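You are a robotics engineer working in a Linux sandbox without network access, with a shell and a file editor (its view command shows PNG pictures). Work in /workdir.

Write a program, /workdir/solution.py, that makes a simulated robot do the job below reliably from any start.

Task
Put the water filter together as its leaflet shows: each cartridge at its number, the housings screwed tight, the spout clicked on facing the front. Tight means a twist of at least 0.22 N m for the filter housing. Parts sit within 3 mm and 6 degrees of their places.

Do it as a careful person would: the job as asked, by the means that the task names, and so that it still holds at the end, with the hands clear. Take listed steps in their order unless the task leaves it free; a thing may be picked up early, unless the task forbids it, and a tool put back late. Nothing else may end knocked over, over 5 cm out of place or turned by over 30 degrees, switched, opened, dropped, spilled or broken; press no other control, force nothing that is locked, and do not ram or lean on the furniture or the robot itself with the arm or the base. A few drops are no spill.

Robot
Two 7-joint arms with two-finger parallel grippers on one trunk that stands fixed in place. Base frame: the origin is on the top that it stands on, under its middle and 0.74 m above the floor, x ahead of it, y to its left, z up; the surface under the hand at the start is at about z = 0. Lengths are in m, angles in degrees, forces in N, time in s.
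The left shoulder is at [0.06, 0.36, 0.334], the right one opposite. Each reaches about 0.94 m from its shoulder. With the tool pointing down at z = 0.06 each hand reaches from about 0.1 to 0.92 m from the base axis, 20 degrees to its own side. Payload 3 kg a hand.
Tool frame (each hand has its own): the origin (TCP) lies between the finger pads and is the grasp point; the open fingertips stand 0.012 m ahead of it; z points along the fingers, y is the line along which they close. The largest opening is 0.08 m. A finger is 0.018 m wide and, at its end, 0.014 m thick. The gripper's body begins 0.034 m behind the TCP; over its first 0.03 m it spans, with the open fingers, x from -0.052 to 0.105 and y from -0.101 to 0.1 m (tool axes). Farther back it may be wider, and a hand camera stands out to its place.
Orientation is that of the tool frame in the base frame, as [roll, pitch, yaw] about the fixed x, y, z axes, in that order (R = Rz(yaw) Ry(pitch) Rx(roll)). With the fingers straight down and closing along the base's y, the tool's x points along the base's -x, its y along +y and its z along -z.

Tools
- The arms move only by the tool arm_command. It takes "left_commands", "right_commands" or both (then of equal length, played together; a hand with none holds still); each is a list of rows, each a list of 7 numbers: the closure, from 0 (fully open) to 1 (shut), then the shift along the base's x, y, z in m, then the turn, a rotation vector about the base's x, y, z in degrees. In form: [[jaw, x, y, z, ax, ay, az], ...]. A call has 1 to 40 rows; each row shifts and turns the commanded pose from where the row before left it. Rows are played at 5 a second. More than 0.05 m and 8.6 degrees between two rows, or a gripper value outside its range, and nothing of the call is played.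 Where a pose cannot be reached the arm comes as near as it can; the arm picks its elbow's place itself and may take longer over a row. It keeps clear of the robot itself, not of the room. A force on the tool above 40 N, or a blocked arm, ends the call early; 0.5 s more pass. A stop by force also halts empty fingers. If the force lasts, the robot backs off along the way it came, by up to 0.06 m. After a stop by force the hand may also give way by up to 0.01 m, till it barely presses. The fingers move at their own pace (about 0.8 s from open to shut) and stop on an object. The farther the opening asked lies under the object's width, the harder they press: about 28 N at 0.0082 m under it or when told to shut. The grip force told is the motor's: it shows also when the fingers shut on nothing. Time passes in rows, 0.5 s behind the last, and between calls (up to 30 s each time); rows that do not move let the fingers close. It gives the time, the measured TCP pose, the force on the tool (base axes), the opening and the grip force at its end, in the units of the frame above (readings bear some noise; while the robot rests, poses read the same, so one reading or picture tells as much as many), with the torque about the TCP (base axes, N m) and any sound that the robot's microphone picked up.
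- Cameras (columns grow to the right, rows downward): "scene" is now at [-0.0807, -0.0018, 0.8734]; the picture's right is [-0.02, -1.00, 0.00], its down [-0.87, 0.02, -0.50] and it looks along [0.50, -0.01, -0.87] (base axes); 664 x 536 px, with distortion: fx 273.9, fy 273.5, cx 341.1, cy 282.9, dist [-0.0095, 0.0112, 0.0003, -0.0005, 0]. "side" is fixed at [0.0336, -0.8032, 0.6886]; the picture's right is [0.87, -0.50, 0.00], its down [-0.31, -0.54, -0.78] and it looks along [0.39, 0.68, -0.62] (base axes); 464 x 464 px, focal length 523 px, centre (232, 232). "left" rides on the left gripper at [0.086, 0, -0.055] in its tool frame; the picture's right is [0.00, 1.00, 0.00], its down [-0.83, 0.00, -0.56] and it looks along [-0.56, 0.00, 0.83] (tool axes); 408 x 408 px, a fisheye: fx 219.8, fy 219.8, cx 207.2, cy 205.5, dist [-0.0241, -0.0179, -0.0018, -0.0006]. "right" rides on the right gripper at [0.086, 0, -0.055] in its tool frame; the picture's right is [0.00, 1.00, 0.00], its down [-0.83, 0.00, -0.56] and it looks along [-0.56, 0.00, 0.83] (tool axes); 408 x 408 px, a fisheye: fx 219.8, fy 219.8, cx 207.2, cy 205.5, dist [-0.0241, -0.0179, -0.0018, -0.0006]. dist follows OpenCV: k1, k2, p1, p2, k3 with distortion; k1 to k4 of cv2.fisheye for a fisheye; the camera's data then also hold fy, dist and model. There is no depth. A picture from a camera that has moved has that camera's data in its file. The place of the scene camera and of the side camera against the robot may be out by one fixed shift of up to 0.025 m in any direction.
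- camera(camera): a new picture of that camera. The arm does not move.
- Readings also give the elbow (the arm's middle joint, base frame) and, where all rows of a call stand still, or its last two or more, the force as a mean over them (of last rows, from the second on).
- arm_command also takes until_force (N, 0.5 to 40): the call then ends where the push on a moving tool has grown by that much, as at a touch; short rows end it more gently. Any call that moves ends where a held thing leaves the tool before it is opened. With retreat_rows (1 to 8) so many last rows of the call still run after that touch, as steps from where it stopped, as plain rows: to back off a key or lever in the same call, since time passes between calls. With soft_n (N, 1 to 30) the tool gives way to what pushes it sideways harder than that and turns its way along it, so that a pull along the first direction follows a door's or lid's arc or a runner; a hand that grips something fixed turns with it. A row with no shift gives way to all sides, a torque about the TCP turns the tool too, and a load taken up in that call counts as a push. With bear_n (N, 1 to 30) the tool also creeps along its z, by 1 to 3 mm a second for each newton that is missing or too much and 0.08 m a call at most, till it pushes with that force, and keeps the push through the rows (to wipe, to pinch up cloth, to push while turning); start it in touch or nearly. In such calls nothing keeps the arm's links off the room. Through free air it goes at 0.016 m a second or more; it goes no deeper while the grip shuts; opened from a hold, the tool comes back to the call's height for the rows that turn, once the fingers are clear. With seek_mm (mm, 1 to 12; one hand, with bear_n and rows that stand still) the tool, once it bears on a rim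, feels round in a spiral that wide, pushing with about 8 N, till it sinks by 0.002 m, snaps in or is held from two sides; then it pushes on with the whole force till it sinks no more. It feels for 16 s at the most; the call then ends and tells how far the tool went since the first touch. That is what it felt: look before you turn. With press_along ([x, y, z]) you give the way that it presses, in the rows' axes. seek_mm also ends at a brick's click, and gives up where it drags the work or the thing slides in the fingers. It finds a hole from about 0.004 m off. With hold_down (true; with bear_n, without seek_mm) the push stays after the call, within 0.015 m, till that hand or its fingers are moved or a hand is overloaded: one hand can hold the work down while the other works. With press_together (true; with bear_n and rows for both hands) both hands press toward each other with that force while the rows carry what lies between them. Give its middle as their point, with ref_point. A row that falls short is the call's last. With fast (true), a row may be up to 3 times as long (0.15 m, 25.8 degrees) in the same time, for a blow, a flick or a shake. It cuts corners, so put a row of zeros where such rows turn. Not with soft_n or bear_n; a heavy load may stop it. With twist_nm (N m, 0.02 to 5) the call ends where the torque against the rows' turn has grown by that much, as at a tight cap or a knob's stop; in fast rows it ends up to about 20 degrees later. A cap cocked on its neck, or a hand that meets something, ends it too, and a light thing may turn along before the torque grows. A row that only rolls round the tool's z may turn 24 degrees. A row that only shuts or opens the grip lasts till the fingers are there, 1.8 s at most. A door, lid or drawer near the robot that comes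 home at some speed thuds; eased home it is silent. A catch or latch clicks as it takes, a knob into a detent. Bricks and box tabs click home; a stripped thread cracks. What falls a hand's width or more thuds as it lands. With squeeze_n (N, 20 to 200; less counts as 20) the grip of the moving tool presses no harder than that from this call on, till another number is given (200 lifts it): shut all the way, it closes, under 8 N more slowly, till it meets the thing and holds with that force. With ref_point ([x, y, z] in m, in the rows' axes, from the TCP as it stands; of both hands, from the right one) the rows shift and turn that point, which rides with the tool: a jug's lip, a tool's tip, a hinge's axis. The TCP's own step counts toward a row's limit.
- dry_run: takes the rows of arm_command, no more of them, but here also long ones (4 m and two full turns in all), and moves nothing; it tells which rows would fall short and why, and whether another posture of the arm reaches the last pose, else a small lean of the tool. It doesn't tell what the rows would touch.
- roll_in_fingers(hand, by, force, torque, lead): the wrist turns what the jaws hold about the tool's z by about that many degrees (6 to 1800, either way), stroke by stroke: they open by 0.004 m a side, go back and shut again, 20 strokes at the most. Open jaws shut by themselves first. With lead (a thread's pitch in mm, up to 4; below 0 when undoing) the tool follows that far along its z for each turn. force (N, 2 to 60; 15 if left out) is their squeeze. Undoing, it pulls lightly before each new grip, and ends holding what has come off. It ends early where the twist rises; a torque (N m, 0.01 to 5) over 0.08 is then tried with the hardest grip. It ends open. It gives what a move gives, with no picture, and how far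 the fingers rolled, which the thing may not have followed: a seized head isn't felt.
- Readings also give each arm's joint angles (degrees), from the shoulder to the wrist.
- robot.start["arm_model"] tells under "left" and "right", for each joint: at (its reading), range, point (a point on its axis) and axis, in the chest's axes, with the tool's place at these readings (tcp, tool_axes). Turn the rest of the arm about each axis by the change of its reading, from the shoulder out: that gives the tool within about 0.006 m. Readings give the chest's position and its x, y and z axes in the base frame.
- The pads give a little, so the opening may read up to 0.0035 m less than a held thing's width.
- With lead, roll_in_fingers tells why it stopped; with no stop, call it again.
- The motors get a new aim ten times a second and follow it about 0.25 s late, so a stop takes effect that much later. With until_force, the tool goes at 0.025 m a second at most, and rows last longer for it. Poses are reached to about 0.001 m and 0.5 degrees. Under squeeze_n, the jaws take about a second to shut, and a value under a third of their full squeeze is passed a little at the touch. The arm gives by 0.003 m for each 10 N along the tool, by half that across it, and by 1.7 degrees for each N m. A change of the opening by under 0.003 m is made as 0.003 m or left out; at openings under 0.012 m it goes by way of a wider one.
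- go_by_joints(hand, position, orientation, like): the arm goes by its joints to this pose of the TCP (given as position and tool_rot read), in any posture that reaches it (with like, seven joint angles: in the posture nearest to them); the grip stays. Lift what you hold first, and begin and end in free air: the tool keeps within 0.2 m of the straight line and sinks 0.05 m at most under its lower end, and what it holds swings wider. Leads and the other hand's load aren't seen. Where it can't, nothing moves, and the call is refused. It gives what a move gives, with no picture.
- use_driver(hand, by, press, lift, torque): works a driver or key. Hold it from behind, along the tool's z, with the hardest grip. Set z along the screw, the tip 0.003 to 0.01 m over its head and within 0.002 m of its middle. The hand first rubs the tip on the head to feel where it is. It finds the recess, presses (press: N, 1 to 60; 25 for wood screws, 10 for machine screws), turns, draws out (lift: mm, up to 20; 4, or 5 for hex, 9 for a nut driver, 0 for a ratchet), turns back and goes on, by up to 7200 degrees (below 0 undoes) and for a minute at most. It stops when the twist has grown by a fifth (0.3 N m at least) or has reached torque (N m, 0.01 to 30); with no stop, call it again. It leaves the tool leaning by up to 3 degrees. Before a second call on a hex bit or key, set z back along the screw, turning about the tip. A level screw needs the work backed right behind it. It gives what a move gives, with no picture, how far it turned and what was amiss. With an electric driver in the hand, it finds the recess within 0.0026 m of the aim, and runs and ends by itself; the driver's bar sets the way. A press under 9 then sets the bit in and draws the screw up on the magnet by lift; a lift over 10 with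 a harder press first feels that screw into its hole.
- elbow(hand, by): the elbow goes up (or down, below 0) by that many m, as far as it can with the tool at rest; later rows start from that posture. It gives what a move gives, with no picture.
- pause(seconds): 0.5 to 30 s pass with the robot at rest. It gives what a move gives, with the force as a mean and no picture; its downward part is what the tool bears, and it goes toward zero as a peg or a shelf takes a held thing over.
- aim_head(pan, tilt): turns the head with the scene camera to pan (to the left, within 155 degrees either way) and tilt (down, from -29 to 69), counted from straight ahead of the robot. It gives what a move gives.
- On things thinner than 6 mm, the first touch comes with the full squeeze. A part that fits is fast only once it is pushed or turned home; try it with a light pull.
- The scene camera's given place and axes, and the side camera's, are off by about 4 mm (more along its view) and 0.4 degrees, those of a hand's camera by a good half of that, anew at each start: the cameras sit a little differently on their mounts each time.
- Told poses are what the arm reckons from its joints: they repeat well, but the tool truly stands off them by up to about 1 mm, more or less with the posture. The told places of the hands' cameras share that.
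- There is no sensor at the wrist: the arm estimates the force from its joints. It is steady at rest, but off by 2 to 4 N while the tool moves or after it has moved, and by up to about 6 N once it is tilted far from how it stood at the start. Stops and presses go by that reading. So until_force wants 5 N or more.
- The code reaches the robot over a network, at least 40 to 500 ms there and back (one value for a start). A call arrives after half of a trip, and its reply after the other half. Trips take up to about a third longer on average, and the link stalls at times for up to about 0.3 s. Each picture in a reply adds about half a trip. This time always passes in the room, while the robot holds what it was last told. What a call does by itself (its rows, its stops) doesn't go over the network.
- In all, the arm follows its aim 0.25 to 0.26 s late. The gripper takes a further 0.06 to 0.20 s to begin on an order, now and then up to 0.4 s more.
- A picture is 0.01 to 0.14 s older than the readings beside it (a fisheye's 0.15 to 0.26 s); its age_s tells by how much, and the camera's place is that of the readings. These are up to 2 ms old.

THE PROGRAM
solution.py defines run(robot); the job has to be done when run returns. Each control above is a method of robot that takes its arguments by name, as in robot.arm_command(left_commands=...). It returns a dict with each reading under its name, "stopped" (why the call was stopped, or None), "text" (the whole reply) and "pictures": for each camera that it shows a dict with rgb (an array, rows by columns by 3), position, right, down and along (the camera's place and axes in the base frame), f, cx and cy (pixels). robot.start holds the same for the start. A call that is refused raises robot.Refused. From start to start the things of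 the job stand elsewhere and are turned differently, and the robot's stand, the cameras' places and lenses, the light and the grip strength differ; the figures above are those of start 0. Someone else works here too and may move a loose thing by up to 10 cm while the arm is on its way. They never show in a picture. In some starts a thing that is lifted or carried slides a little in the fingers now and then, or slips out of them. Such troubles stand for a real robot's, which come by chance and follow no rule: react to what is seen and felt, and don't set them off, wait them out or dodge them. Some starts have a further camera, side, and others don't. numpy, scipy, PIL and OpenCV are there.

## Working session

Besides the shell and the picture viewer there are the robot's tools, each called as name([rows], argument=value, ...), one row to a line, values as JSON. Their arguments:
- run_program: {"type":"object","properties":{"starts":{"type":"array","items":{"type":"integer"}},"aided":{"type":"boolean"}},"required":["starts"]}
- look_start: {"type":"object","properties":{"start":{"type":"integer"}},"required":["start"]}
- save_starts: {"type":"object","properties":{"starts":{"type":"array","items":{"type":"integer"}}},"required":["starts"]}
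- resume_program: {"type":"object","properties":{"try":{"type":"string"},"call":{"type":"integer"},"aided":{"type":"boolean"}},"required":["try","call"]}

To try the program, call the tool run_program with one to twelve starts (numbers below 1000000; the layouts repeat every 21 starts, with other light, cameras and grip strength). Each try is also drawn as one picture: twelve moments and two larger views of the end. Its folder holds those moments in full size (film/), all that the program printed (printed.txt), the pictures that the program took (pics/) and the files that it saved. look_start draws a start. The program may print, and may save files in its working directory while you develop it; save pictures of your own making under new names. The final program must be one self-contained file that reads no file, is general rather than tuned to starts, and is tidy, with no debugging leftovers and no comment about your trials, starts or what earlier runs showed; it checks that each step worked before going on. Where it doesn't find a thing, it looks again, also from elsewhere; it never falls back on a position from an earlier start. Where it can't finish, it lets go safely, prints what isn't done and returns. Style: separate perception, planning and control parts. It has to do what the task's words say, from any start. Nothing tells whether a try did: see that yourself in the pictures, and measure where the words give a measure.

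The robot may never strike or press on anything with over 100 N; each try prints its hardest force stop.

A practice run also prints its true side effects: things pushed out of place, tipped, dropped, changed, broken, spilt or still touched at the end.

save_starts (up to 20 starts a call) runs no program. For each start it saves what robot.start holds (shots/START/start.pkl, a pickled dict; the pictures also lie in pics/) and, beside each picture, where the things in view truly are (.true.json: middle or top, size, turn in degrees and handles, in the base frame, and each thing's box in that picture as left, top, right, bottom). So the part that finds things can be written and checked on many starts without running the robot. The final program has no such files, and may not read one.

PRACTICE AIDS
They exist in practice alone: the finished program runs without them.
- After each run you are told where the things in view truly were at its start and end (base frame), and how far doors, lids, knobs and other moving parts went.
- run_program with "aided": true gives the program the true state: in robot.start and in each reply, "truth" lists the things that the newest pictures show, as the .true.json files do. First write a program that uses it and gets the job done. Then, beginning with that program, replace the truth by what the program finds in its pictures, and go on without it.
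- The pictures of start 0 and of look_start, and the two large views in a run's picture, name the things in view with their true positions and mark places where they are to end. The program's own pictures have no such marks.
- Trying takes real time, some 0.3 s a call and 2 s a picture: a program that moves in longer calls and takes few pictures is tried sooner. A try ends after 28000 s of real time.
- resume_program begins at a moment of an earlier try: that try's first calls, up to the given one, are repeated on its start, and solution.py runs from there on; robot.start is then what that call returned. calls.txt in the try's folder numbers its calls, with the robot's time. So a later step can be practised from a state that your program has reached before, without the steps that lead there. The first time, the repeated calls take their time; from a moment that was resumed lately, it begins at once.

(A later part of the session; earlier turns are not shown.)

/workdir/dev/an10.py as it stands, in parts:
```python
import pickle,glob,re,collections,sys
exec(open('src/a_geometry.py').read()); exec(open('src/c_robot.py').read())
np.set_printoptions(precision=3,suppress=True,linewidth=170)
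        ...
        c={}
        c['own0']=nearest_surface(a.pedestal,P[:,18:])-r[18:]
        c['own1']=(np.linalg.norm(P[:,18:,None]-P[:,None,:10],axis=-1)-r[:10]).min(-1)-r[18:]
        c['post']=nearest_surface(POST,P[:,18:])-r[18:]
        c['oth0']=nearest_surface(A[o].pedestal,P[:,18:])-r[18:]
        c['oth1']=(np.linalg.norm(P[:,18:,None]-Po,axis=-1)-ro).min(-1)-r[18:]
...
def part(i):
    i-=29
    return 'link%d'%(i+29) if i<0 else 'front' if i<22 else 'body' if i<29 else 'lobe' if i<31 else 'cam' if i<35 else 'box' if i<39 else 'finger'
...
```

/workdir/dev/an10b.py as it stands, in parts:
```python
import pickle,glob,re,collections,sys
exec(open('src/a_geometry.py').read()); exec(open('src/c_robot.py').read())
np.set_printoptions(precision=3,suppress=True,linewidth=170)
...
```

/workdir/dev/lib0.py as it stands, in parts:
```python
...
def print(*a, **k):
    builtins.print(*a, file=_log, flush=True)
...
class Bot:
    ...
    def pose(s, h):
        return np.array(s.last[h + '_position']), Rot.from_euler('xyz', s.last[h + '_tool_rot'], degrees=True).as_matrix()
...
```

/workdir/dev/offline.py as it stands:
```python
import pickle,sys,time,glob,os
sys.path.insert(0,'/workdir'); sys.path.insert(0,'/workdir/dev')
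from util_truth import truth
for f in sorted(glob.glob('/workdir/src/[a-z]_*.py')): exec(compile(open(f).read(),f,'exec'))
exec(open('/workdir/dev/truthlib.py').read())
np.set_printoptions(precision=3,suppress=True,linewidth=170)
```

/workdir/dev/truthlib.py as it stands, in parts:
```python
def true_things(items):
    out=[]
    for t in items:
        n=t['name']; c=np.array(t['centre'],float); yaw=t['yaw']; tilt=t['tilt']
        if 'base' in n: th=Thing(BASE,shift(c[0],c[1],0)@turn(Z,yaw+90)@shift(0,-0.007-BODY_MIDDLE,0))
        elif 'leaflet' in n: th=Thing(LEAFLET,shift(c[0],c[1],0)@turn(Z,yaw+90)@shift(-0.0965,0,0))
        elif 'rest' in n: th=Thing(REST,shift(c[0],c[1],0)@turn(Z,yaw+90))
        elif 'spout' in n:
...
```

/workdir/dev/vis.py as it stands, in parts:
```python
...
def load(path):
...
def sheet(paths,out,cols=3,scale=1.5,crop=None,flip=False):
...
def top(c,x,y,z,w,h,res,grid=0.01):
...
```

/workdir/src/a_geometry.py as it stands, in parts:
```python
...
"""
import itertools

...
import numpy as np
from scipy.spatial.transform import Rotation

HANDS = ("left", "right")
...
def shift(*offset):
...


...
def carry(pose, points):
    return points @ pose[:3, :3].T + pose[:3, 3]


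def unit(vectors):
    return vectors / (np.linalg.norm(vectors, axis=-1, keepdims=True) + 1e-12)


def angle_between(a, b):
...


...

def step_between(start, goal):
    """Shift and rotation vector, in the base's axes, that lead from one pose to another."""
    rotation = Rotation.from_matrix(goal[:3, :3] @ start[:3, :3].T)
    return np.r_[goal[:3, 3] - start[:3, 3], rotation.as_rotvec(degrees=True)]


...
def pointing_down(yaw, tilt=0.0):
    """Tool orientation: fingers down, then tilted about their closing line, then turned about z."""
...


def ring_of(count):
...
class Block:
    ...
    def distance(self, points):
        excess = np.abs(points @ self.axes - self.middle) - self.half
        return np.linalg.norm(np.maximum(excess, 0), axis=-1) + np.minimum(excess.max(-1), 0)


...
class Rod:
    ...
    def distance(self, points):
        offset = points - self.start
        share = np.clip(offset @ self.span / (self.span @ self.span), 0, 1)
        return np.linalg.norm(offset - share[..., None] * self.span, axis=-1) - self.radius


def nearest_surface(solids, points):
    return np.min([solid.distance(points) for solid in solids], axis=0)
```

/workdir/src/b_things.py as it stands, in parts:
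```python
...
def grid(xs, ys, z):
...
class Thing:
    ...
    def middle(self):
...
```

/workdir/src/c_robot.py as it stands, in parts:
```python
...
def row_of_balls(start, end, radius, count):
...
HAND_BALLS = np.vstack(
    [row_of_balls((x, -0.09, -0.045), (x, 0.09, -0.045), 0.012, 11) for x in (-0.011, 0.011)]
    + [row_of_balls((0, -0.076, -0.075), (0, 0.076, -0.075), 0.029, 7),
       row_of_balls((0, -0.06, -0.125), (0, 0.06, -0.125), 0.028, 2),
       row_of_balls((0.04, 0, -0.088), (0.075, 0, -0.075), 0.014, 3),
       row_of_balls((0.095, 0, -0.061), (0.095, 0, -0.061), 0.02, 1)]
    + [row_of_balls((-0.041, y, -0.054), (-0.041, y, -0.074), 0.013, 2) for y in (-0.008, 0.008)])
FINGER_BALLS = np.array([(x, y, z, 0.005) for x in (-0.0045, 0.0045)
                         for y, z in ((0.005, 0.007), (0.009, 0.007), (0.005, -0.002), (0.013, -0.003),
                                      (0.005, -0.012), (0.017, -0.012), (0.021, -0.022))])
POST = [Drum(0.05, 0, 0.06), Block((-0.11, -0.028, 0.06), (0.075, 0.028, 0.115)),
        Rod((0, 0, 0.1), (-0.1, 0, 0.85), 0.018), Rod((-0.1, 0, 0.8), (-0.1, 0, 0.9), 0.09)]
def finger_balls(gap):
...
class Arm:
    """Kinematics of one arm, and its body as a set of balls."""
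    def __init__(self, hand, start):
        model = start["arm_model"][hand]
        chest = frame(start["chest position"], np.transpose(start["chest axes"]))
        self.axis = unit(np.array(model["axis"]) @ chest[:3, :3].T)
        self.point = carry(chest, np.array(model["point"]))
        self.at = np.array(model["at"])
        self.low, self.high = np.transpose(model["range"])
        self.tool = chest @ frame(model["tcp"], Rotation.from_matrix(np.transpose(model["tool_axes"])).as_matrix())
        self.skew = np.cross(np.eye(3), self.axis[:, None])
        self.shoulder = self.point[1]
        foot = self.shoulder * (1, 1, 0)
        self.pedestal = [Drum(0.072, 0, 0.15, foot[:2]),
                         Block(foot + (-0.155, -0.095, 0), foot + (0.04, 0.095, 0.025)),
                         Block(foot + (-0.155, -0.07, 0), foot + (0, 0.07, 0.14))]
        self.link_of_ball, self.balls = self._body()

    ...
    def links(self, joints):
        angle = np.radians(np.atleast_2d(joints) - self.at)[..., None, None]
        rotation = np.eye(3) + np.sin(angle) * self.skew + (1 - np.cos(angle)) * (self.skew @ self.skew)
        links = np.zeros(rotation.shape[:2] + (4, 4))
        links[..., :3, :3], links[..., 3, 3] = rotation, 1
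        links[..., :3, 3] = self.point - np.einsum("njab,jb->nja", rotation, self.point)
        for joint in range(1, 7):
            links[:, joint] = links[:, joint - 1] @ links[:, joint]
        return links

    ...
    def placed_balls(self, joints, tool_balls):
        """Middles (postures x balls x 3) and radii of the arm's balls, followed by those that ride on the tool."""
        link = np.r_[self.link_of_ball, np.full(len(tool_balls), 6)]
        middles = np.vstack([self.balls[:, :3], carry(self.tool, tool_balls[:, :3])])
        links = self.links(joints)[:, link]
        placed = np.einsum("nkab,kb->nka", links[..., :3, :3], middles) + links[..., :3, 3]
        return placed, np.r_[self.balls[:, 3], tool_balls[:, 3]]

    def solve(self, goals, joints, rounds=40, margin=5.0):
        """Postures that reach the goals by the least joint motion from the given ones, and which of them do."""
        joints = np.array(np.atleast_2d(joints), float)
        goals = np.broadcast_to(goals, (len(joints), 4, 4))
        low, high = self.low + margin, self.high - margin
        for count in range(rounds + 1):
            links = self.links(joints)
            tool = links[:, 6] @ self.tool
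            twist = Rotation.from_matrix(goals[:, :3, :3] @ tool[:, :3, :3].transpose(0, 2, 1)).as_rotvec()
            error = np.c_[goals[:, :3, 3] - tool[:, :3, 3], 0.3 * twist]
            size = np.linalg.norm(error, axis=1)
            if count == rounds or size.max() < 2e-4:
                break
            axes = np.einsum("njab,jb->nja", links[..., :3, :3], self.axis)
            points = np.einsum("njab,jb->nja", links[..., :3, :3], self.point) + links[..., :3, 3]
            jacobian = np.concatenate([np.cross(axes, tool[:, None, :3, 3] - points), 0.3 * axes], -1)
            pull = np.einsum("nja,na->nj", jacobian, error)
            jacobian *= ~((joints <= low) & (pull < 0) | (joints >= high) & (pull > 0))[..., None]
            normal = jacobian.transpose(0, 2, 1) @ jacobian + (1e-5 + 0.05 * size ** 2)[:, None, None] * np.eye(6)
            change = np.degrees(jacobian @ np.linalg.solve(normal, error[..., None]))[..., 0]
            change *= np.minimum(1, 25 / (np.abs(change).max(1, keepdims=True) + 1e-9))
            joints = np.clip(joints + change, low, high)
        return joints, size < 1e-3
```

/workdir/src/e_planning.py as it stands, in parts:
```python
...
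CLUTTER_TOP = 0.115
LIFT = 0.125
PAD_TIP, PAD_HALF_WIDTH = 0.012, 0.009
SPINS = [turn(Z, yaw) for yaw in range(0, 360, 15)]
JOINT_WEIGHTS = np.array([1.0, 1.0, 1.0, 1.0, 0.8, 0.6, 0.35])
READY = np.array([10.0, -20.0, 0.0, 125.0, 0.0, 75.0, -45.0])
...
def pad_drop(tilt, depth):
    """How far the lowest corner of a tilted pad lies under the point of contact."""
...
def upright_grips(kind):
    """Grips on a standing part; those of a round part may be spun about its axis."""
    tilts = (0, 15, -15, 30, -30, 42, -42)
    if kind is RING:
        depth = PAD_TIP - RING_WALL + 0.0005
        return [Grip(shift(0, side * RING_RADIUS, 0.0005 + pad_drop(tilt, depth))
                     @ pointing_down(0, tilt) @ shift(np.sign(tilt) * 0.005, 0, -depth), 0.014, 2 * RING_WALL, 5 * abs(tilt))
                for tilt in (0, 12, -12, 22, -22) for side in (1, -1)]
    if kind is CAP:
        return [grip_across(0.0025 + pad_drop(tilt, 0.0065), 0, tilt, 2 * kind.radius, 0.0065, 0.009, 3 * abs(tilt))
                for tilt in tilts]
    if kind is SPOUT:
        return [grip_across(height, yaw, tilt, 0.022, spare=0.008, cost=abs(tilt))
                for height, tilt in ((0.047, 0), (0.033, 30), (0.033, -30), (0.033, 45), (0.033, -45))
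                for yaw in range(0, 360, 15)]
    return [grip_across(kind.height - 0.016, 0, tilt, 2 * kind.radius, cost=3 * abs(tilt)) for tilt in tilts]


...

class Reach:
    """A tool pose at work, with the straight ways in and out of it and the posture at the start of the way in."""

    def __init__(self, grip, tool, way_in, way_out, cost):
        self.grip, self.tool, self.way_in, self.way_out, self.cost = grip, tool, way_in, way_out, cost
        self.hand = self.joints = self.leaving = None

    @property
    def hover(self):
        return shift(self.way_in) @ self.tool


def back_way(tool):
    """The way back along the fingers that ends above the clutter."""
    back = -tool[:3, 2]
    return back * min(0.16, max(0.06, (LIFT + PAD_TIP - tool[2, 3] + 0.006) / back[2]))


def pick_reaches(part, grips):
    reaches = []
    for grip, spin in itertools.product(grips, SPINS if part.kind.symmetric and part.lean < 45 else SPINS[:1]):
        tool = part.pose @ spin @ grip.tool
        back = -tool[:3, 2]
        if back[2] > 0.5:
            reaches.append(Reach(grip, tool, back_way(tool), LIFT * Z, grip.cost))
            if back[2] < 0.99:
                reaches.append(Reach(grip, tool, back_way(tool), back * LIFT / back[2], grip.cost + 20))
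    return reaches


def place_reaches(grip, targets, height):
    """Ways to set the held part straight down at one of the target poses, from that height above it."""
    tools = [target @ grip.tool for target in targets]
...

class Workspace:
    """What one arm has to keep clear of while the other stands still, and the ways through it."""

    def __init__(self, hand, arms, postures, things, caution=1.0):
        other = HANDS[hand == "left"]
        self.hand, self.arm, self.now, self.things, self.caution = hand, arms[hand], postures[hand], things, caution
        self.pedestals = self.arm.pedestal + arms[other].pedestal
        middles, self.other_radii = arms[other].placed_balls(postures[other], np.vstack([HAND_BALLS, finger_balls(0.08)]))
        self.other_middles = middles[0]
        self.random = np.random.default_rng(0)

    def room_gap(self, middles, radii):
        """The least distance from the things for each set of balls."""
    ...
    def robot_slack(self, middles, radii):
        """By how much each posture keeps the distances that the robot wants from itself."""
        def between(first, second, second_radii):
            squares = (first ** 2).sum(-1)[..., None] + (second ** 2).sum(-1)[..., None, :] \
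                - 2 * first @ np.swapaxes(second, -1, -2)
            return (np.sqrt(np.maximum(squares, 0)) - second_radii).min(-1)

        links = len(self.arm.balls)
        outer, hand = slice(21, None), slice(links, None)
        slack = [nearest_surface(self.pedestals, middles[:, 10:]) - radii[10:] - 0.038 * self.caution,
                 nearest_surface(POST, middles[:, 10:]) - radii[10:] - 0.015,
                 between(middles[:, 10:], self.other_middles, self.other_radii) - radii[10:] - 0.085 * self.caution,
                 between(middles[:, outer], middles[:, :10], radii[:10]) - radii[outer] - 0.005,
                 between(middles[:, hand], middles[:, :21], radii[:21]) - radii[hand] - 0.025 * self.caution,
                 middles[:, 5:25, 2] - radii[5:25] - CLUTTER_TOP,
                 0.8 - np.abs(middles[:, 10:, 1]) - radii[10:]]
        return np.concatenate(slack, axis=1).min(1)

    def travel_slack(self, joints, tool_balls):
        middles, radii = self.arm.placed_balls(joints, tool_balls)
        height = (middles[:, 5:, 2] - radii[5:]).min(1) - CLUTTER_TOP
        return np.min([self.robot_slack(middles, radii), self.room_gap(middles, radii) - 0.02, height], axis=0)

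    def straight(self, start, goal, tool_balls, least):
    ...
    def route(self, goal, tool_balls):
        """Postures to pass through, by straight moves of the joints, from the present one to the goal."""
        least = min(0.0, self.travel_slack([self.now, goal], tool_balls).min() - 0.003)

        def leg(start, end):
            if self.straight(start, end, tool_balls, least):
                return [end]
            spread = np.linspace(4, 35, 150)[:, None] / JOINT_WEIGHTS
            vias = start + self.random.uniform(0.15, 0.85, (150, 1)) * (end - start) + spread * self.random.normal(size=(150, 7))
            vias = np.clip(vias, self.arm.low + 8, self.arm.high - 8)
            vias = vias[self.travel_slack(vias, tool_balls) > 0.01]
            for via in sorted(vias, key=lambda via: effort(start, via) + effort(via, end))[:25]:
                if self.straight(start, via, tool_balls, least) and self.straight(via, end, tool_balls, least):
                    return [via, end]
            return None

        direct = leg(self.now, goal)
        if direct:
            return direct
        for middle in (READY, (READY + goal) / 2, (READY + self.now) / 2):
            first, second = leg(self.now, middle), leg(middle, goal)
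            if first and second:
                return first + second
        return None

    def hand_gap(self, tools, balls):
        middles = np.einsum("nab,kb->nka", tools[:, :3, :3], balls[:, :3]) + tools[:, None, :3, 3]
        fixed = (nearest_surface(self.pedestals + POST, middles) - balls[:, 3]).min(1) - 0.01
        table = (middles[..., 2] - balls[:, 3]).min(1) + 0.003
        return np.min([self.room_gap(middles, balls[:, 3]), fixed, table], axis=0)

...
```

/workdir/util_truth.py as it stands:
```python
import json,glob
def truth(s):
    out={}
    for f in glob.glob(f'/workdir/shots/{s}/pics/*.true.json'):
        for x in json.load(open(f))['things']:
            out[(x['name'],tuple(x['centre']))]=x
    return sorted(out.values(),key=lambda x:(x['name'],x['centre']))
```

```bash
cd /workdir && python3 - <<'EOF'
s=open('src/c_robot.py').read()
a=s.index('    def solve(')
s=s[:a]+'''    def solve(self, goals, joints, rounds=30, margin=5.0):
        """Postures that reach the goals by the least joint motion from the given ones, and which of them do."""
        solutions = np.array(np.atleast_2d(joints), float)
        goals = np.broadcast_to(goals, (len(solutions), 4, 4))
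        low, high = self.low + margin, self.high - margin
        open_cases, misses = np.arange(len(solutions)), np.zeros(len(solutions))
        for _ in range(rounds):
            joints = solutions[open_cases]
            links = self.links(joints)
            tool = links[:, 6] @ self.tool
            twist = rotation_vectors(goals[open_cases, :3, :3] @ tool[:, :3, :3].transpose(0, 2, 1))
            error = np.c_[goals[open_cases, :3, 3] - tool[:, :3, 3], 0.3 * twist]
            misses[open_cases] = size = np.linalg.norm(error, axis=1)
            axes = (links[..., :3, :3] @ self.axis[..., None])[..., 0]
            points = (links[..., :3, :3] @ self.point[..., None])[..., 0] + links[..., :3, 3]
            jacobian = np.concatenate([np.cross(axes, tool[:, None, :3, 3] - points), 0.3 * axes], -1)
            pull = (jacobian @ error[..., None])[..., 0]
            jacobian *= ~((joints <= low) & (pull < 0) | (joints >= high) & (pull > 0))[..., None]
            normal = jacobian.transpose(0, 2, 1) @ jacobian + (1e-5 + 0.05 * size ** 2)[:, None, None] * np.eye(6)
            change = np.degrees(jacobian @ np.linalg.solve(normal, error[..., None]))[..., 0]
            change *= np.minimum(1, 25 / (np.abs(change).max(1, keepdims=True) + 1e-9))
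            solutions[open_cases] = np.clip(joints + change, low, high)
            open_cases = open_cases[size > 3e-4]
            if not len(open_cases):
                break
        return solutions, misses < 1e-3


'''
s=s.replace('''        links[..., :3, 3] = self.point - np.einsum("njab,jb->nja", rotation, self.point)''','''        links[..., :3, 3] = self.point - (rotation @ self.point[..., None])[..., 0]''')
s=s.replace('''        link = np.r_[self.link_of_ball, np.full(len(tool_balls), 6)]
        middles = np.vstack([self.balls[:, :3], carry(self.tool, tool_balls[:, :3])])
        links = self.links(joints)[:, link]
        placed = np.einsum("nkab,kb->nka", links[..., :3, :3], middles) + links[..., :3, 3]
        return placed, np.r_[self.balls[:, 3], tool_balls[:, 3]]
''','''        links = self.links(joints)
        placed = [carry(links[:, link], self.balls[self.link_of_ball == link, :3]) for link in range(7)]
        placed.append(carry(links[:, 6] @ self.tool, tool_balls[:, :3]))
        return np.concatenate(placed, axis=1), np.r_[self.balls[:, 3], tool_balls[:, 3]]
''')
open('src/c_robot.py','w').write(s)
s=open('src/a_geometry.py').read()
s=s.replace('''    return points @ pose[:3, :3].T + pose[:3, 3]
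''','''    """Points moved by one pose, or by each of a stack of poses."""
    offset = pose[:3, 3] if pose.ndim == 2 else pose[:, None, :3, 3]
    return points @ np.swapaxes(pose[..., :3, :3], -1, -2) + offset


def length(vectors):
    return np.sqrt(np.einsum("...i,...i", vectors, vectors))
''')
s=s.replace('''    return vectors / (np.linalg.norm(vectors, axis=-1, keepdims=True) + 1e-12)''','''    return vectors / (length(vectors)[..., None] + 1e-12)''')
s=s.replace('''def step_between(''','''def rotation_vectors(rotations):
    """Axis times angle, in radians, for a stack of rotation matrices."""
    sines = (rotations[:, (2, 0, 1), (1, 2, 0)] - rotations[:, (1, 2, 0), (2, 0, 1)]) / 2
    return unit(sines) * np.arctan2(length(sines), (np.trace(rotations, axis1=1, axis2=2) - 1) / 2)[:, None]


def step_between(''')
s=s.replace('''        return np.linalg.norm(np.maximum(excess, 0), axis=-1) + np.minimum(excess.max(-1), 0)''','''        deepest = np.maximum(np.maximum(excess[..., 0], excess[..., 1]), excess[..., 2])
        return length(np.maximum(excess, 0)) + np.minimum(deepest, 0)''')
s=s.replace("np.linalg.norm(offset - share[..., None] * self.span, axis=-1)","length(offset - share[..., None] * self.span)")
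open('src/a_geometry.py','w').write(s)

s=open('src/e_planning.py').read()
a=s.index('class Reach:'); b=s.index('class Workspace:')
s=s[:a]+'''class Reach:
    """A tool pose at work with the straight ways in and out, and once planned the posture to start from."""

    def __init__(self, grip, tool, way_in, way_out, cost):
        self.grip, self.tool, self.way_in, self.way_out, self.cost = grip, tool, way_in, way_out, cost
        self.hand = self.joints = self.leaving = None

    @property
    def hover(self):
        return shift(self.way_in) @ self.tool


def back_way(tool, rise):
    """The way back along the fingers that rises by so much."""
    return tool[:3, 2] * rise / tool[2, 2]


def pick_reaches(part, grips):
    spins = SPINS if part.kind.symmetric and part.lean < 45 else SPINS[:1]
    tools = [(grip, part.pose @ spin @ grip.tool) for grip, spin in itertools.product(grips, spins)]
    return [Reach(grip, tool, back_way(tool, LIFT), back_way(tool, LIFT), grip.cost)
            for grip, tool in tools if tool[2, 2] < -0.5]


def place_reaches(grip, targets, height):
    """Ways to set the held part straight down at one of the target poses, from that height above it."""
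    tools = [target @ grip.tool for target in targets]
    return [Reach(grip, tool, height * Z, back_way(tool, max(0.05, LIFT + PAD_TIP - tool[2, 3])), 0.0)
            for tool in tools if tool[2, 2] < -0.5]


'''+s[b:]
a=s.index('    def hand_gap(')
s=s[:a]+'''    def hand_gaps(self, reaches):
        """The least distance of the open hand from everything, on its way out of each reach."""
        shares = np.array([0, 0.08, 0.16, 0.3, 0.5, 0.75, 1])[:, None, None]
        middles = []
        for reach in reaches:
            balls = np.vstack([HAND_BALLS, finger_balls(reach.grip.opening)])
            middles.append(carry(reach.tool, balls[:, :3]) + shares * reach.way_out)
        middles, radii = np.concatenate(middles), balls[:, 3]
        table = (middles[..., 2] - radii)[:, :len(HAND_BALLS)].min(1) - 0.004
        return np.minimum(self.room_gap(middles, radii), table).reshape(len(reaches), -1).min(1)

    def follow(self, joints, tools, ways, balls):
        """Postures at the ends of straight ways from the tool poses, and the least slack on each."""
        slack, links = np.full(len(joints), np.inf), len(self.arm.balls)
        for share in (0, 0.2, 0.45, 0.7, 1):
            goals = tools.copy()
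            goals[:, :3, 3] += share * ways
            joints, reached = self.arm.solve(goals, joints, rounds=8, margin=-9)
            middles, radii = self.arm.placed_balls(joints, balls)
            limits = np.minimum(joints - self.arm.low, self.arm.high - joints).min(1)
            slack = np.min([slack, self.robot_slack(middles, radii), (limits - 3) * 0.003, np.where(reached, 1, -1),
                            self.room_gap(middles[:, :links], radii[:links]) - 0.015], axis=0)
        return joints, slack

    def workable(self, reaches, guesses=5, least_gap=0.002):
        """The cheapest of the reaches that the arm can make, each with its posture, best first."""
        gaps = self.hand_gaps(reaches) if reaches else np.zeros(0)
        clear = np.flatnonzero(gaps >= least_gap)
        if not len(clear):
            return []
        index = np.repeat(clear, guesses + 2)
        starts = self.random.uniform(self.arm.low, self.arm.high, (len(clear), guesses + 2, 7))
        starts[:, :, 1:4] = (0, 0, 130) + 0.6 * (starts[:, :, 1:4] - (0, 0, 90))
        starts[:, 0], starts[:, 1, :6] = self.now, READY[:6]
        tools, ways_in, ways_out, costs = (np.array([getattr(reaches[i], name) for i in index])
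                                           for name in ("tool", "way_in", "way_out", "cost"))
        halfway = tools.copy()
        halfway[:, :3, 3] += ways_in / 2
        joints, reached = self.arm.solve(halfway, starts.reshape(-1, 7), margin=7)
        costs = costs + effort(self.now, joints) + 0.5 * effort(READY, joints) + 5000 * np.maximum(0, 0.012 - gaps[index])
        order = [k for k in np.argsort(costs) if reached[k]]
        balls, options = np.vstack([HAND_BALLS[::3], finger_balls(0.06)[6::7]]), []
        while order and len(options) < 12:
            batch, order = order[:60], order[60:]
            entry, slack_in = self.follow(joints[batch], tools[batch], ways_in[batch], balls)
            leaving, slack_out = self.follow(joints[batch], tools[batch], ways_out[batch], balls)
            for k, slack, first, last in zip(batch, np.minimum(slack_in, slack_out), entry, leaving):
                if slack > 0:
                    option = copy.copy(reaches[index[k]])
                    option.hand, option.joints, option.leaving = self.hand, first, last
                    option.cost = costs[k] + 2000 * max(0, 0.02 - slack)
                    options.append(option)
        return sorted(options, key=lambda option: option.cost)


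def effort(start, end):
    return length((end - start) * JOINT_WEIGHTS)


'''
s=s.replace('''        middles, self.other_radii = arms[other].placed_balls(postures[other], np.vstack([HAND_BALLS, finger_balls(0.08)]))''','''        middles, self.other_radii = arms[other].placed_balls(postures[other], COARSE_HAND)''')
s=s.replace("np.vstack([HAND_BALLS[::3], finger_balls(0.06)[6::7]]), []","COARSE_HAND, []")
s=s.replace('''            squares = (first ** 2).sum(-1)[..., None] + (second ** 2).sum(-1)[..., None, :] \\
                - 2 * first @ np.swapaxes(second, -1, -2)
''','''            squares = length(first)[..., None] ** 2 + length(second)[..., None, :] ** 2 \\
                - 2 * first @ np.swapaxes(second, -1, -2)
''')
s=s.replace('''        middles, radii = self.arm.placed_balls(joints, tool_balls)
        height = (middles[:, 5:, 2] - radii[5:]).min(1) - CLUTTER_TOP
        return np.min([self.robot_slack(middles, radii), self.room_gap(middles, radii) - 0.02, height], axis=0)
''','''        middles, radii = self.arm.placed_balls(joints, np.vstack([COARSE_HAND, tool_balls]))
        height = (middles[:, 5:, 2] - radii[5:]).min(1) - CLUTTER_TOP
        return np.min([self.robot_slack(middles, radii), self.room_gap(middles, radii) - 0.02, height], axis=0)
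''')
open('src/e_planning.py','w').write(s)
s=open('src/c_robot.py').read()
s=s.replace('''FINGER_BALLS =''','''COARSE_HAND = np.vstack([row_of_balls((0, -0.076, -0.06), (0, 0.076, -0.06), 0.028, 5),
                         row_of_balls((0, -0.07, -0.105), (0, 0.07, -0.105), 0.03, 2),
                         row_of_balls((0, -0.04, -0.004), (0, 0.04, -0.004), 0.016, 3),
                         [(-0.036, 0, -0.062, 0.022), (0.055, 0, -0.083, 0.018), (0.095, 0, -0.061, 0.02)]])
FINGER_BALLS =''')
open('src/c_robot.py','w').write(s)
s=open('src/a_geometry.py').read().replace("import itertools","import copy\nimport itertools"); open('src/a_geometry.py','w').write(s)
EOF
cat > /tmp/t.py <<'EOF'
exec(open('/workdir/dev/offline.py').read())
def tilt(o): return round(angle_between(o.tool[:3,2],-Z))
for s in map(int,sys.argv[1:]):
    st=pickle.load(open(f'shots/{s}/start.pkl','rb')); arms={h:Arm(h,st) for h in HANDS}
    park={h:arms[h].solve(shift(0.44,sg*0.52,0.42)@pointing_down(0,22),READY)[0][0] for h,sg in (('left',1),('right',-1))}
    things=true_things(truth(s)); line=[]; t0=time.time()
    for th in things:
        if th.kind in (BASE,LEAFLET,REST) or th.lean>45: continue
        first='left' if th.middle[1]>0.1 else 'right'
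        left=[t for t in things if not (t.kind is RING and th.kind is not RING) and not (t.kind is REST and th.kind is RING)]
        res={}
        for h in (first,HANDS[first=='left']):
            W=Workspace(h,arms,park,left)
            o=W.workable(pick_reaches(th,upright_grips(th.kind)[:{RING:2,SPOUT:24}.get(th.kind,1)]))
            if not o: o=W.workable(pick_reaches(th,upright_grips(th.kind)))
            res[h]=o
            if o and tilt(o[0])==0: break
        o=res[first]
        if not o or tilt(o[0]) or o[0].cost>280:
            line.append('%s(%d,%d) '%(th.kind.name[:4],*(th.middle[:2]*1000))+' '.join('%s:%s'%(h[0],'t%d c%d n%d'%(tilt(v[0]),v[0].cost,len(v)) if v else 'NONE') for h,v in res.items()))
    print(s,round(time.time()-t0,1),' | '.join(line),flush=True)
EOF
export OPENBLAS_NUM_THREADS=1; timeout 300 python3 /tmp/t.py $(seq 0 10) > /tmp/o1 2>&1 & timeout 300 python3 /tmp/t.py $(seq 11 20) > /tmp/o2 2>&1; wait; cat /tmp/o1 /tmp/o2
```

```text
0 2.3 cap(236,-396) r:t42 c214 n22 l:t15 c272 n3 | hous(242,-228) r:t30 c195 n55 l:t15 c168 n14
1 3.6 cart(328,419) l:t15 c156 n58 r:t30 c276 n18 | cart(221,409) l:t42 c225 n25 r:NONE | cap(205,-322) r:t42 c262 n7 l:NONE | ring(305,334) l:t22 c242 n33 r:t0 c331 n1
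2 5.8 cart(253,353) l:t42 c194 n29 r:t42 c285 n10 | cap(83,-119) r:t15 c307 n12 l:t30 c275 n9 | cap(154,-118) r:t30 c213 n35 l:t15 c188 n22 | hous(241,-272) r:t42 c210 n32 l:t15 c179 n12 | ring(186,259) l:NONE r:NONE | ring(256,245) l:t22 c280 n32 r:t0 c215 n3
3 4.0 cart(288,446) l:t30 c162 n58 r:NONE | cart(302,325) l:t30 c167 n51 r:t15 c223 n22 | cap(44,-223) r:NONE l:NONE | cap(123,-110) r:t30 c229 n13 l:t15 c213 n24 | hous(346,-267) r:t15 c130 n60 l:t0 c134 n60 | ring(269,235) l:t22 c249 n33 r:t0 c198 n13
4 3.2 cart(181,282) l:t42 c376 n2 r:NONE | cap(228,-319) r:NONE l:NONE | hous(201,-185) r:t30 c205 n56 l:t15 c168 n15 | hous(308,-313) r:t30 c165 n60 l:t0 c150 n37 | cart(327,286) l:t15 c158 n60 r:t0 c186 n14
5 3.4 cart(236,307) l:t42 c205 n28 r:t42 c294 n6 | cap(187,-227) r:t42 c243 n15 l:t15 c205 n12 | cap(241,-348) r:t42 c250 n3 l:NONE | hous(299,-277) r:t30 c172 n57 l:t0 c137 n27 | spou(499,-129) r:t30 c234 n6 l:t30 c239 n9
6 2.8 cart(349,391) l:t15 c135 n60 r:t15 c245 n26 | cart(234,316) l:t42 c210 n31 r:t42 c285 n7 | cap(635,-157) r:t15 c181 n38 l:t42 c385 n4 | hous(232,-232) r:t30 c208 n55 l:t15 c169 n13
7 4.7 cart(214,582) l:t30 c170 n53 r:NONE | cart(185,289) l:t42 c355 n3 r:NONE | cap(107,-231) r:NONE l:NONE | cap(193,-401) r:NONE l:NONE | spou(432,67) r:t30 c212 n32 l:t30 c168 n14 | ring(275,283) l:t22 c266 n29 r:t0 c247 n3
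8 3.1 cart(320,466) l:t15 c149 n60 r:t42 c316 n8 | cart(178,238) l:t42 c238 n25 r:t30 c269 n5 | cap(131,-156) r:t0 c297 n1 | cap(241,-408) r:t0 c329 n1 | hous(336,-278) r:t15 c142 n60 l:t0 c137 n60 | cart(295,300) l:t30 c166 n51 r:t15 c203 n12
9 3.0 cart(307,396) l:t30 c160 n60 r:t30 c268 n13 | cart(299,299) l:t30 c165 n55 r:t15 c198 n26 | cap(175,-290) r:NONE l:NONE | cap(285,-307) r:t0 c284 n1 | hous(226,-214) r:t30 c203 n51 l:t15 c168 n14
10 3.2 cart(216,278) l:t42 c220 n30 r:t30 c272 n7 | cap(180,-111) r:t15 c198 n15 l:t0 c144 n25 | hous(273,-164) r:t15 c154 n60 l:t0 c113 n34 | ring(313,279) l:t22 c228 n60 r:t0 c203 n18 | cart(337,412) l:t15 c146 n60 r:t30 c258 n25
11 2.4 cart(350,391) l:t15 c134 n60 r:t15 c244 n24 | cap(115,-242) r:NONE l:NONE | cap(350,-350) r:t0 c286 n7
12 3.0 cart(270,330) l:t42 c195 n50 r:t30 c273 n14 | cart(244,230) l:t30 c191 n57 r:t15 c175 n23 | cap(170,-169) r:t0 c323 n1 | cap(266,-332) r:t0 c286 n6 | cart(343,408) l:t15 c140 n60 r:t15 c261 n23
13 4.8 cart(227,494) l:t42 c194 n52 r:NONE | cart(195,262) l:t42 c248 n16 r:t30 c291 n6 | cap(152,-161) r:t0 c293 n2 | cap(164,-258) r:NONE l:NONE | cap(317,-374) r:t30 c180 n37 l:t0 c199 n44 | hous(244,-233) r:t30 c202 n29 l:t15 c169 n17 | hous(330,-240) r:t15 c136 n60 l:t0 c127 n60 | ring(280,252) l:t22 c245 n40 r:t0 c210 n5 | cart(285,328) l:t30 c178 n59 r:t15 c244 n15
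14 1.3 cart(293,273) l:t30 c167 n57 r:t15 c182 n15 | cap(224,-238) r:t0 c286 n5
15 4.7 cart(186,475) l:t42 c224 n31 r:NONE | cart(286,328) l:t30 c184 n40 r:t30 c268 n15 | cap(161,-266) r:NONE l:NONE | cap(314,-400) r:t30 c178 n50 l:t15 c231 n18 | hous(235,-254) r:t42 c212 n38 l:t15 c172 n12 | ring(224,240) l:t12 c378 n21 r:t12 c245 n13 | ring(295,234) l:t22 c236 n42 r:t0 c175 n18
16 1.7 cart(322,253) l:t15 c151 n57 r:t0 c150 n24 | cap(169,-202) r:t0 c284 n4 | cap(207,-392) r:t42 c293 n4 l:NONE | hous(305,-331) r:t30 c165 n60 l:t0 c158 n29
17 4.4 cart(231,328) l:t42 c218 n12 r:t42 c319 n3 | cap(102,-72) r:t30 c258 n12 l:t15 c233 n11 | cap(173,-182) r:t0 c289 n3 | cap(347,-408) r:t0 c297 n2 | spou(416,-28) r:t30 c279 n9 l:t30 c186 n13 | ring(261,239) l:t22 c260 n36 r:t0 c239 n4 | cart(316,374) l:t30 c160 n57 r:t30 c249 n25
18 1.7 cart(238,343) l:t42 c209 n29 r:t42 c315 n6 | cap(235,-228) r:t0 c281 n3 | cap(356,-404) r:t0 c281 n26
19 2.5 cart(209,402) l:t42 c236 n20 r:NONE | cap(232,-244) r:t0 c288 n5 | hous(157,-78) r:t15 c175 n34 l:t0 c121 n25 | ring(300,305) l:t22 c240 n55 r:t0 c250 n9
20 5.7 cart(288,430) l:t30 c163 n60 r:t30 c351 n1 | cart(166,204) l:t42 c222 n27 r:t30 c240 n8 | cap(97,-42) r:NONE l:NONE | cap(342,-321) r:t15 c157 n46 l:t0 c173 n51 | hous(204,-268) r:t42 c240 n23 l:t30 c258 n13 | ring(247,250) l:t22 c339 n15 r:t12 c251 n14
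```

```bash
cd /workdir && cat > /tmp/t.py <<'EOF'
exec(open('/workdir/dev/offline.py').read())
st=pickle.load(open(f'shots/0/start.pkl','rb')); arms={h:Arm(h,st) for h in HANDS}
park={h:arms[h].solve(shift(0.44,sg*0.52,0.42)@pointing_down(0,22),READY)[0][0] for h,sg in (('left',1),('right',-1))}
rng=np.random.default_rng(0)
def bt(a,b,rb): return (np.linalg.norm(a[:,:,None]-b[...,None,:,:],axis=-1)-rb).min(-1)
tb=np.vstack([HAND_BALLS,finger_balls(0.052)])
for xy in [(44,-223),(228,-319),(107,-231),(193,-401),(175,-290),(115,-242),(164,-258),(161,-266),(97,-42),(205,-322)]:
  for h in HANDS:
    o=HANDS[h=='left']; a=arms[h]
    G=[(yaw,t) for yaw in range(0,360,15) for t in (0,15,-15,28,-28,38,-38,48,-48)]
    T=np.array([shift(xy[0]/1e3,xy[1]/1e3,0.0025+pad_drop(t,0.0065))@pointing_down(yaw,t)@shift(0,0,-0.0065) for yaw,t in G])
    low=(carry(T,tb[:len(HAND_BALLS),:3])[...,2]-tb[:len(HAND_BALLS),3]).min(1)
    idx=np.repeat(np.flatnonzero(low>0.002),8)
    q,ok=a.solve(T[idx],rng.uniform(a.low,a.high,(len(idx),7)),margin=3); q=q[ok]; idx=idx[ok]
    if not len(q): print(xy,h,'no ik'); continue
    P,r=a.placed_balls(q,tb); Po,ro=arms[o].placed_balls(park[o],COARSE_HAND)
    ped=(nearest_surface(a.pedestal+arms[o].pedestal,P[:,10:])-r[10:]).min(1); post=(nearest_surface(POST,P[:,10:])-r[10:]).min(1)
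    oth=(bt(P[:,10:],Po,ro)-r[10:]).min(1); own=(bt(P[:,21:],P[:,:10],r[:10])-r[21:]).min(1); hgt=(P[:,5:25,2]-r[5:25]).min(1)
    sl=np.min([ped-0.035,post-0.01,(oth-0.07)/2,own-0.005,hgt-0.06],axis=0); k=sl.argmax()
    print(xy,h[0],G[idx[k]],'ped %d post %d oth %d own %d hgt %d'%tuple(1e3*v[k] for v in (ped,post,oth,own,hgt)),q[k].round(),(sl>0).sum(),flush=True)
EOF
timeout 500 python3 /tmp/t.py
```

```text
(44, -223) l (270, -28) ped 32 post 5 oth 78 own 305 hgt 112 [104.  41. -19. 129. -32. -20.  37.] 0
(44, -223) r (270, -15) ped 28 post 26 oth 274 own 59 hgt 150 [ 47.  40.  59. 171.  96. -30. 101.] 0
(228, -319) l (195, -28) ped 80 post 218 oth 110 own 381 hgt 115 [ 39.  65.  41.  85. -13.  45. -94.] 71
(228, -319) r (180, -28) ped 78 post 190 oth 390 own 72 hgt 170 [-105.  -20.  132.  170.   50.   35. -206.] 109
(107, -231) l (255, -28) ped 32 post 13 oth 78 own 291 hgt 96 [-117.  -42. -161.  129.   -4.  -14.  -27.] 0
(107, -231) r (75, 48) ped 31 post 50 oth 275 own 48 hgt 162 [-161.  -26. -140.  164.  -33.   51.   22.] 0
(193, -401) l (180, -28) ped 44 post 55 oth 78 own 386 hgt 135 [-102.  -88.  158.   22.   50.   83. -116.] 6
(193, -401) r (165, -28) ped 46 post 316 oth 610 own 80 hgt 94 [-42.  39.  32. 150. 143. -30.  42.] 17
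(175, -290) l (210, -28) ped 41 post 163 oth 76 own 353 hgt 103 [-144.  -58. -139.  104.  -14.   26.  -76.] 11
(175, -290) r (195, -28) ped 40 post 181 oth 446 own 74 hgt 107 [  30.   35.  -11.  149. -161.  -26.  -15.] 2
(115, -242) l (225, -28) ped 29 post 79 oth 70 own 333 hgt 94 [ 36.  53.  40. 121. -33.   7. -42.] 0
(115, -242) r (225, -28) ped 29 post 87 oth 318 own 70 hgt 94 [ 34.  37.  25. 150. 159. -25.  34.] 0
(164, -258) l (210, -28) ped 49 post 138 oth 84 own 364 hgt 95 [-159.  -69. -126.  109.  -48.   30.  -55.] 14
(164, -258) r (195, -28) ped 49 post 148 oth 385 own 83 hgt 111 [-131.  -37.  155.  152. -139.  -30.  -33.] 26
(161, -266) l (210, -28) ped 43 post 134 oth 78 own 309 hgt 124 [  57.   45.   22.  109.   30.   25. -106.] 4
(161, -266) r (210, -28) ped 43 post 144 oth 385 own 78 hgt 107 [  47.   35.  -15.  149. -157.  -27.  -20.] 8
(97, -42) l (150, -28) ped 118 post 6 oth 143 own 250 hgt 112 [-10.  96.  73. 133. -78.  80. -89.] 0
(97, -42) r (150, -28) ped 51 post 6 oth 287 own 50 hgt 112 [ -44.   93.   55.  159. -107.   58.  -37.] 0
(205, -322) l (195, -28) ped 57 post 189 oth 90 own 373 hgt 118 [-135.  -61. -145.   86.   -3.   43.  -98.] 34
(205, -322) r (180, -28) ped 55 post 237 oth 527 own 88 hgt 95 [-12.  37.  24. 147. 160. -28.  31.] 48
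```

```bash
cd /workdir && python3 -c "
import sys; sys.path.insert(0,'dev')
from vis import *
ims=[top(load('runs/013_start3/pics/'+n),0.03,-0.31,z,0.3,0.34,0.0006,0.02) for n,z in (('022_right',0.0),('012_right',0.0),('007_right',0.0))]
sheet(ims,'v/a.png',cols=3,scale=1.05)"
```

```text
(no output)
```

View /workdir/v/a.png

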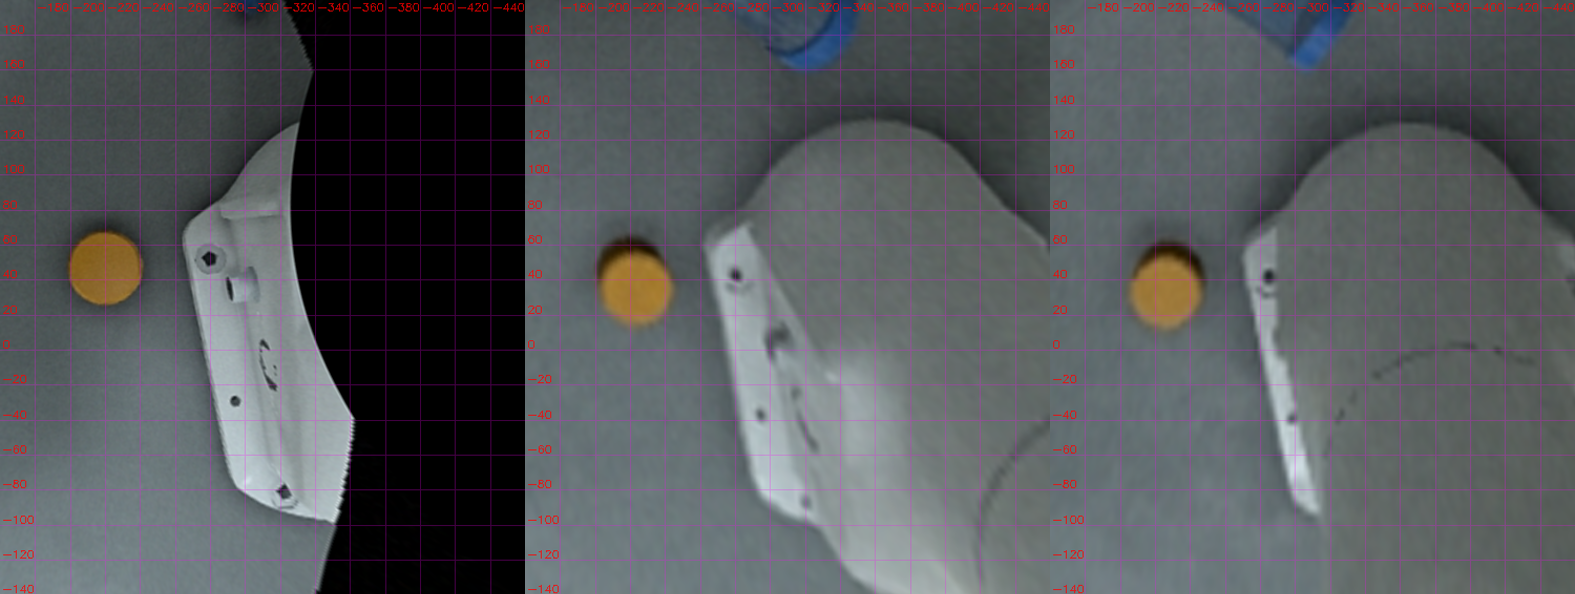

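```bash
cd /workdir && python3 - <<'EOF'
s=open('src/a_geometry.py').read()
s=s.replace('''def nearest_surface(''','''class Hull:
    def __init__(self, corners):
        self.planes = np.unique(ConvexHull(corners).equations.round(6), axis=0)

    def distance(self, points):
        return (points @ self.planes[:, :3].T + self.planes[:, 3]).max(-1)


def nearest_surface(''').replace("from scipy.spatial.transform","from scipy.spatial import ConvexHull\nfrom scipy.spatial.transform")
open('src/a_geometry.py','w').write(s)
s=open('src/c_robot.py').read()
a=s.index("        foot = self.shoulder"); b=s.index("        self.link_of_ball")
s=s[:a]+"        self.pedestal = Hull(PEDESTAL + self.shoulder * (1, 1, 0))\n"+s[b:]
s=s.replace("POST = [","""PEDESTAL = np.vstack([ring_of(12) * 0.073, ring_of(12) * 0.06 + 0.14 * Z, grid((-0.15,), (-0.05, 0.05), 0.09)]
                     + [grid((x,), (-y, y), z) for x, y in ((0.008, 0.094), (-0.008, 0.095), (-0.15, 0.07))
                        for z in (0, 0.014)])
POST = [""")
open('src/c_robot.py','w').write(s)
s=open('src/e_planning.py').read()
s=s.replace("self.arm.pedestal + arms[other].pedestal","[self.arm.pedestal, arms[other].pedestal]")
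open('src/e_planning.py','w').write(s)
s=open('dev/an10.py').read()
s=s.replace("exec(open('src/c_robot.py').read())","exec(open('src/b_things.py').read());exec(open('src/c_robot.py').read())").replace("(a.pedestal,","([a.pedestal],").replace("(A[o].pedestal,","([A[o].pedestal],")
open('dev/an10.py','w').write(s)
EOF
python3 dev/an10.py | grep -E "own0|oth0"
```

```text
(" meet the robot's body", 'oth0', 'finger') 4 [27. 36. 40. 41. 42.]
(" meet the robot's body", 'oth0', 'front') 2 [35. 37. 39. 40. 42.]
(" meet the robot's body", 'own0', 'finger') 12 [37. 39. 40. 43. 45.]
('free', 'oth0', 'finger') 1 [36. 36. 36. 36. 36.]
('free', 'own0', 'cam') 2 [34. 37. 40. 43. 46.]
('free', 'own0', 'finger') 5 [33. 45. 49. 60. 67.]
('uld meet the other arm', 'oth0', 'finger') 1 [66. 66. 66. 66. 66.]
('uld meet the other arm', 'oth0', 'front') 2 [40. 41. 42. 43. 43.]
```

```bash
cd /workdir && python3 - <<'EOF'
s=open('src/e_planning.py').read()
s=s.replace("    tilts = (0, 15, -15, 30, -30, 42, -42)\n","    tilts = (0, 15, -15, 28, -28, 38, -38, 48, -48)\n")
s=s.replace("for tilt in (0, 12, -12, 22, -22) for side","for tilt in (0, 12, -12, 24, -24, 36, -36) for side")
s=s.replace("def pick_reaches(part, grips):","def pick_reaches(part, grips, rise=LIFT):").replace("back_way(tool, LIFT), back_way(tool, LIFT), grip.cost","back_way(tool, rise), back_way(tool, rise), grip.cost")
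s=s.replace("middles[:, 5:25, 2] - radii[5:25] - CLUTTER_TOP,","middles[:, 5:25, 2] - radii[5:25] - 0.06,")
s=s.replace("0.038 * self.caution","0.043 * self.caution")
s=s.replace('''        return np.min([self.robot_slack(middles, radii), self.room_gap(middles, radii) - 0.02, height], axis=0)

    def straight(self, start, goal, tool_balls, least):
        joints = np.linspace(start, goal, int(np.abs(goal - start).max() / 2) + 2)
        return all(self.travel_slack(part, tool_balls).min() >= least for part in (joints[::5], joints))
''','''        return np.c_[self.robot_slack(middles, radii), self.room_gap(middles, radii) - 0.02, height]

    def straight(self, start, goal, tool_balls, least):
        joints = np.linspace(start, goal, int(np.abs(goal - start).max() / 2) + 2)
        return all((self.travel_slack(part, tool_balls) >= least).all() for part in (joints[::5], joints))
''')
s=s.replace("least = min(0.0, self.travel_slack([self.now, goal], tool_balls).min() - 0.003)","least = np.minimum(0, self.travel_slack([self.now, goal], tool_balls).min(0) - 0.003)")
s=s.replace("vias = vias[self.travel_slack(vias, tool_balls) > 0.01]","vias = vias[self.travel_slack(vias, tool_balls).min(1) > 0.005]")
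s=s.replace("        balls, options = COARSE_HAND, []\n","        balls, options = np.vstack([COARSE_HAND, finger_balls(reaches[0].grip.opening)[::2]]), []\n")
s=s.replace("joints, reached = self.arm.solve(halfway, starts.reshape(-1, 7), margin=7)","joints, reached = self.arm.solve(halfway, starts.reshape(-1, 7))")
open('src/e_planning.py','w').write(s)
s=open('src/c_robot.py').read()
s=s.replace("                         row_of_balls((0, -0.04, -0.004), (0, 0.04, -0.004), 0.016, 3),\n","")
open('src/c_robot.py','w').write(s)
EOF
cat > /tmp/t.py <<'EOF'
exec(open('/workdir/dev/offline.py').read())
def tilt(o): return round(angle_between(o.tool[:3,2],-Z))
for s in map(int,sys.argv[1:]):
    st=pickle.load(open(f'shots/{s}/start.pkl','rb')); arms={h:Arm(h,st) for h in HANDS}
    park={h:arms[h].solve(shift(0.44,sg*0.52,0.42)@pointing_down(0,22),READY)[0][0] for h,sg in (('left',1),('right',-1))}
    things=true_things(truth(s)); line=[]; t0=time.time()
    for th in things:
        if th.kind in (BASE,LEAFLET,REST) or th.lean>45: continue
        left=[t for t in things if not (t.kind is RING and th.kind is not RING) and not (t.kind is REST and th.kind is RING) and not (th.kind in (CAP,HOUSING) and t.kind in CARTRIDGES)]
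        if min(np.hypot(th.middle[0]-0.06,abs(th.middle[1])-0.36),np.hypot(*th.middle[:2])+0.05)>0.2: continue
        txt=''
        for rise,c in ((LIFT,1),(0.045,1),(0.045,0.7)):
            res={h:Workspace(h,arms,park,left,c).workable(pick_reaches(th,upright_grips(th.kind),rise),guesses=8) for h in HANDS}
            if any(res.values()): break
        if rise!=LIFT: line.append('%s(%d,%d) %s %s '%(th.kind.name[:4],*(th.middle[:2]*1000),rise,c)+' '.join('%s:%s'%(h[0],'t%d c%d n%d'%(tilt(v[0]),v[0].cost,len(v)) if v else 'NONE') for h,v in res.items()))
    print(s,round(time.time()-t0,1),' | '.join(line),flush=True)
EOF
export OPENBLAS_NUM_THREADS=1; timeout 400 python3 /tmp/t.py $(seq 0 9) > /tmp/o1 2>&1 & timeout 400 python3 /tmp/t.py $(seq 10 20) > /tmp/o2 2>&1; wait; cat /tmp/o1 /tmp/o2
```

```text
0 0.9 
1 2.7 
2 5.1 
3 5.1 cap(44,-223) 0.045 0.7 l:NONE r:NONE
4 3.6 cap(228,-319) 0.045 0.7 l:NONE r:t0 c278 n4
5 2.7 
6 1.4 
7 6.7 cap(107,-231) 0.045 0.7 l:t28 c308 n4 r:NONE
8 1.7 
9 1.8 cap(175,-290) 0.045 0.7 l:NONE r:NONE
10 1.6 
11 4.1 cap(115,-242) 0.045 0.7 l:t28 c309 n12 r:t48 c316 n13
12 0.0 
13 3.7 cap(164,-258) 0.045 0.7 l:NONE r:NONE
14 0.0 
15 2.8 cap(161,-266) 0.045 0.7 l:NONE r:NONE
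16 1.2 
17 2.3 
18 1.3 
19 1.5 
20 9.2 cap(97,-42) 0.045 0.7 l:NONE r:NONE
```

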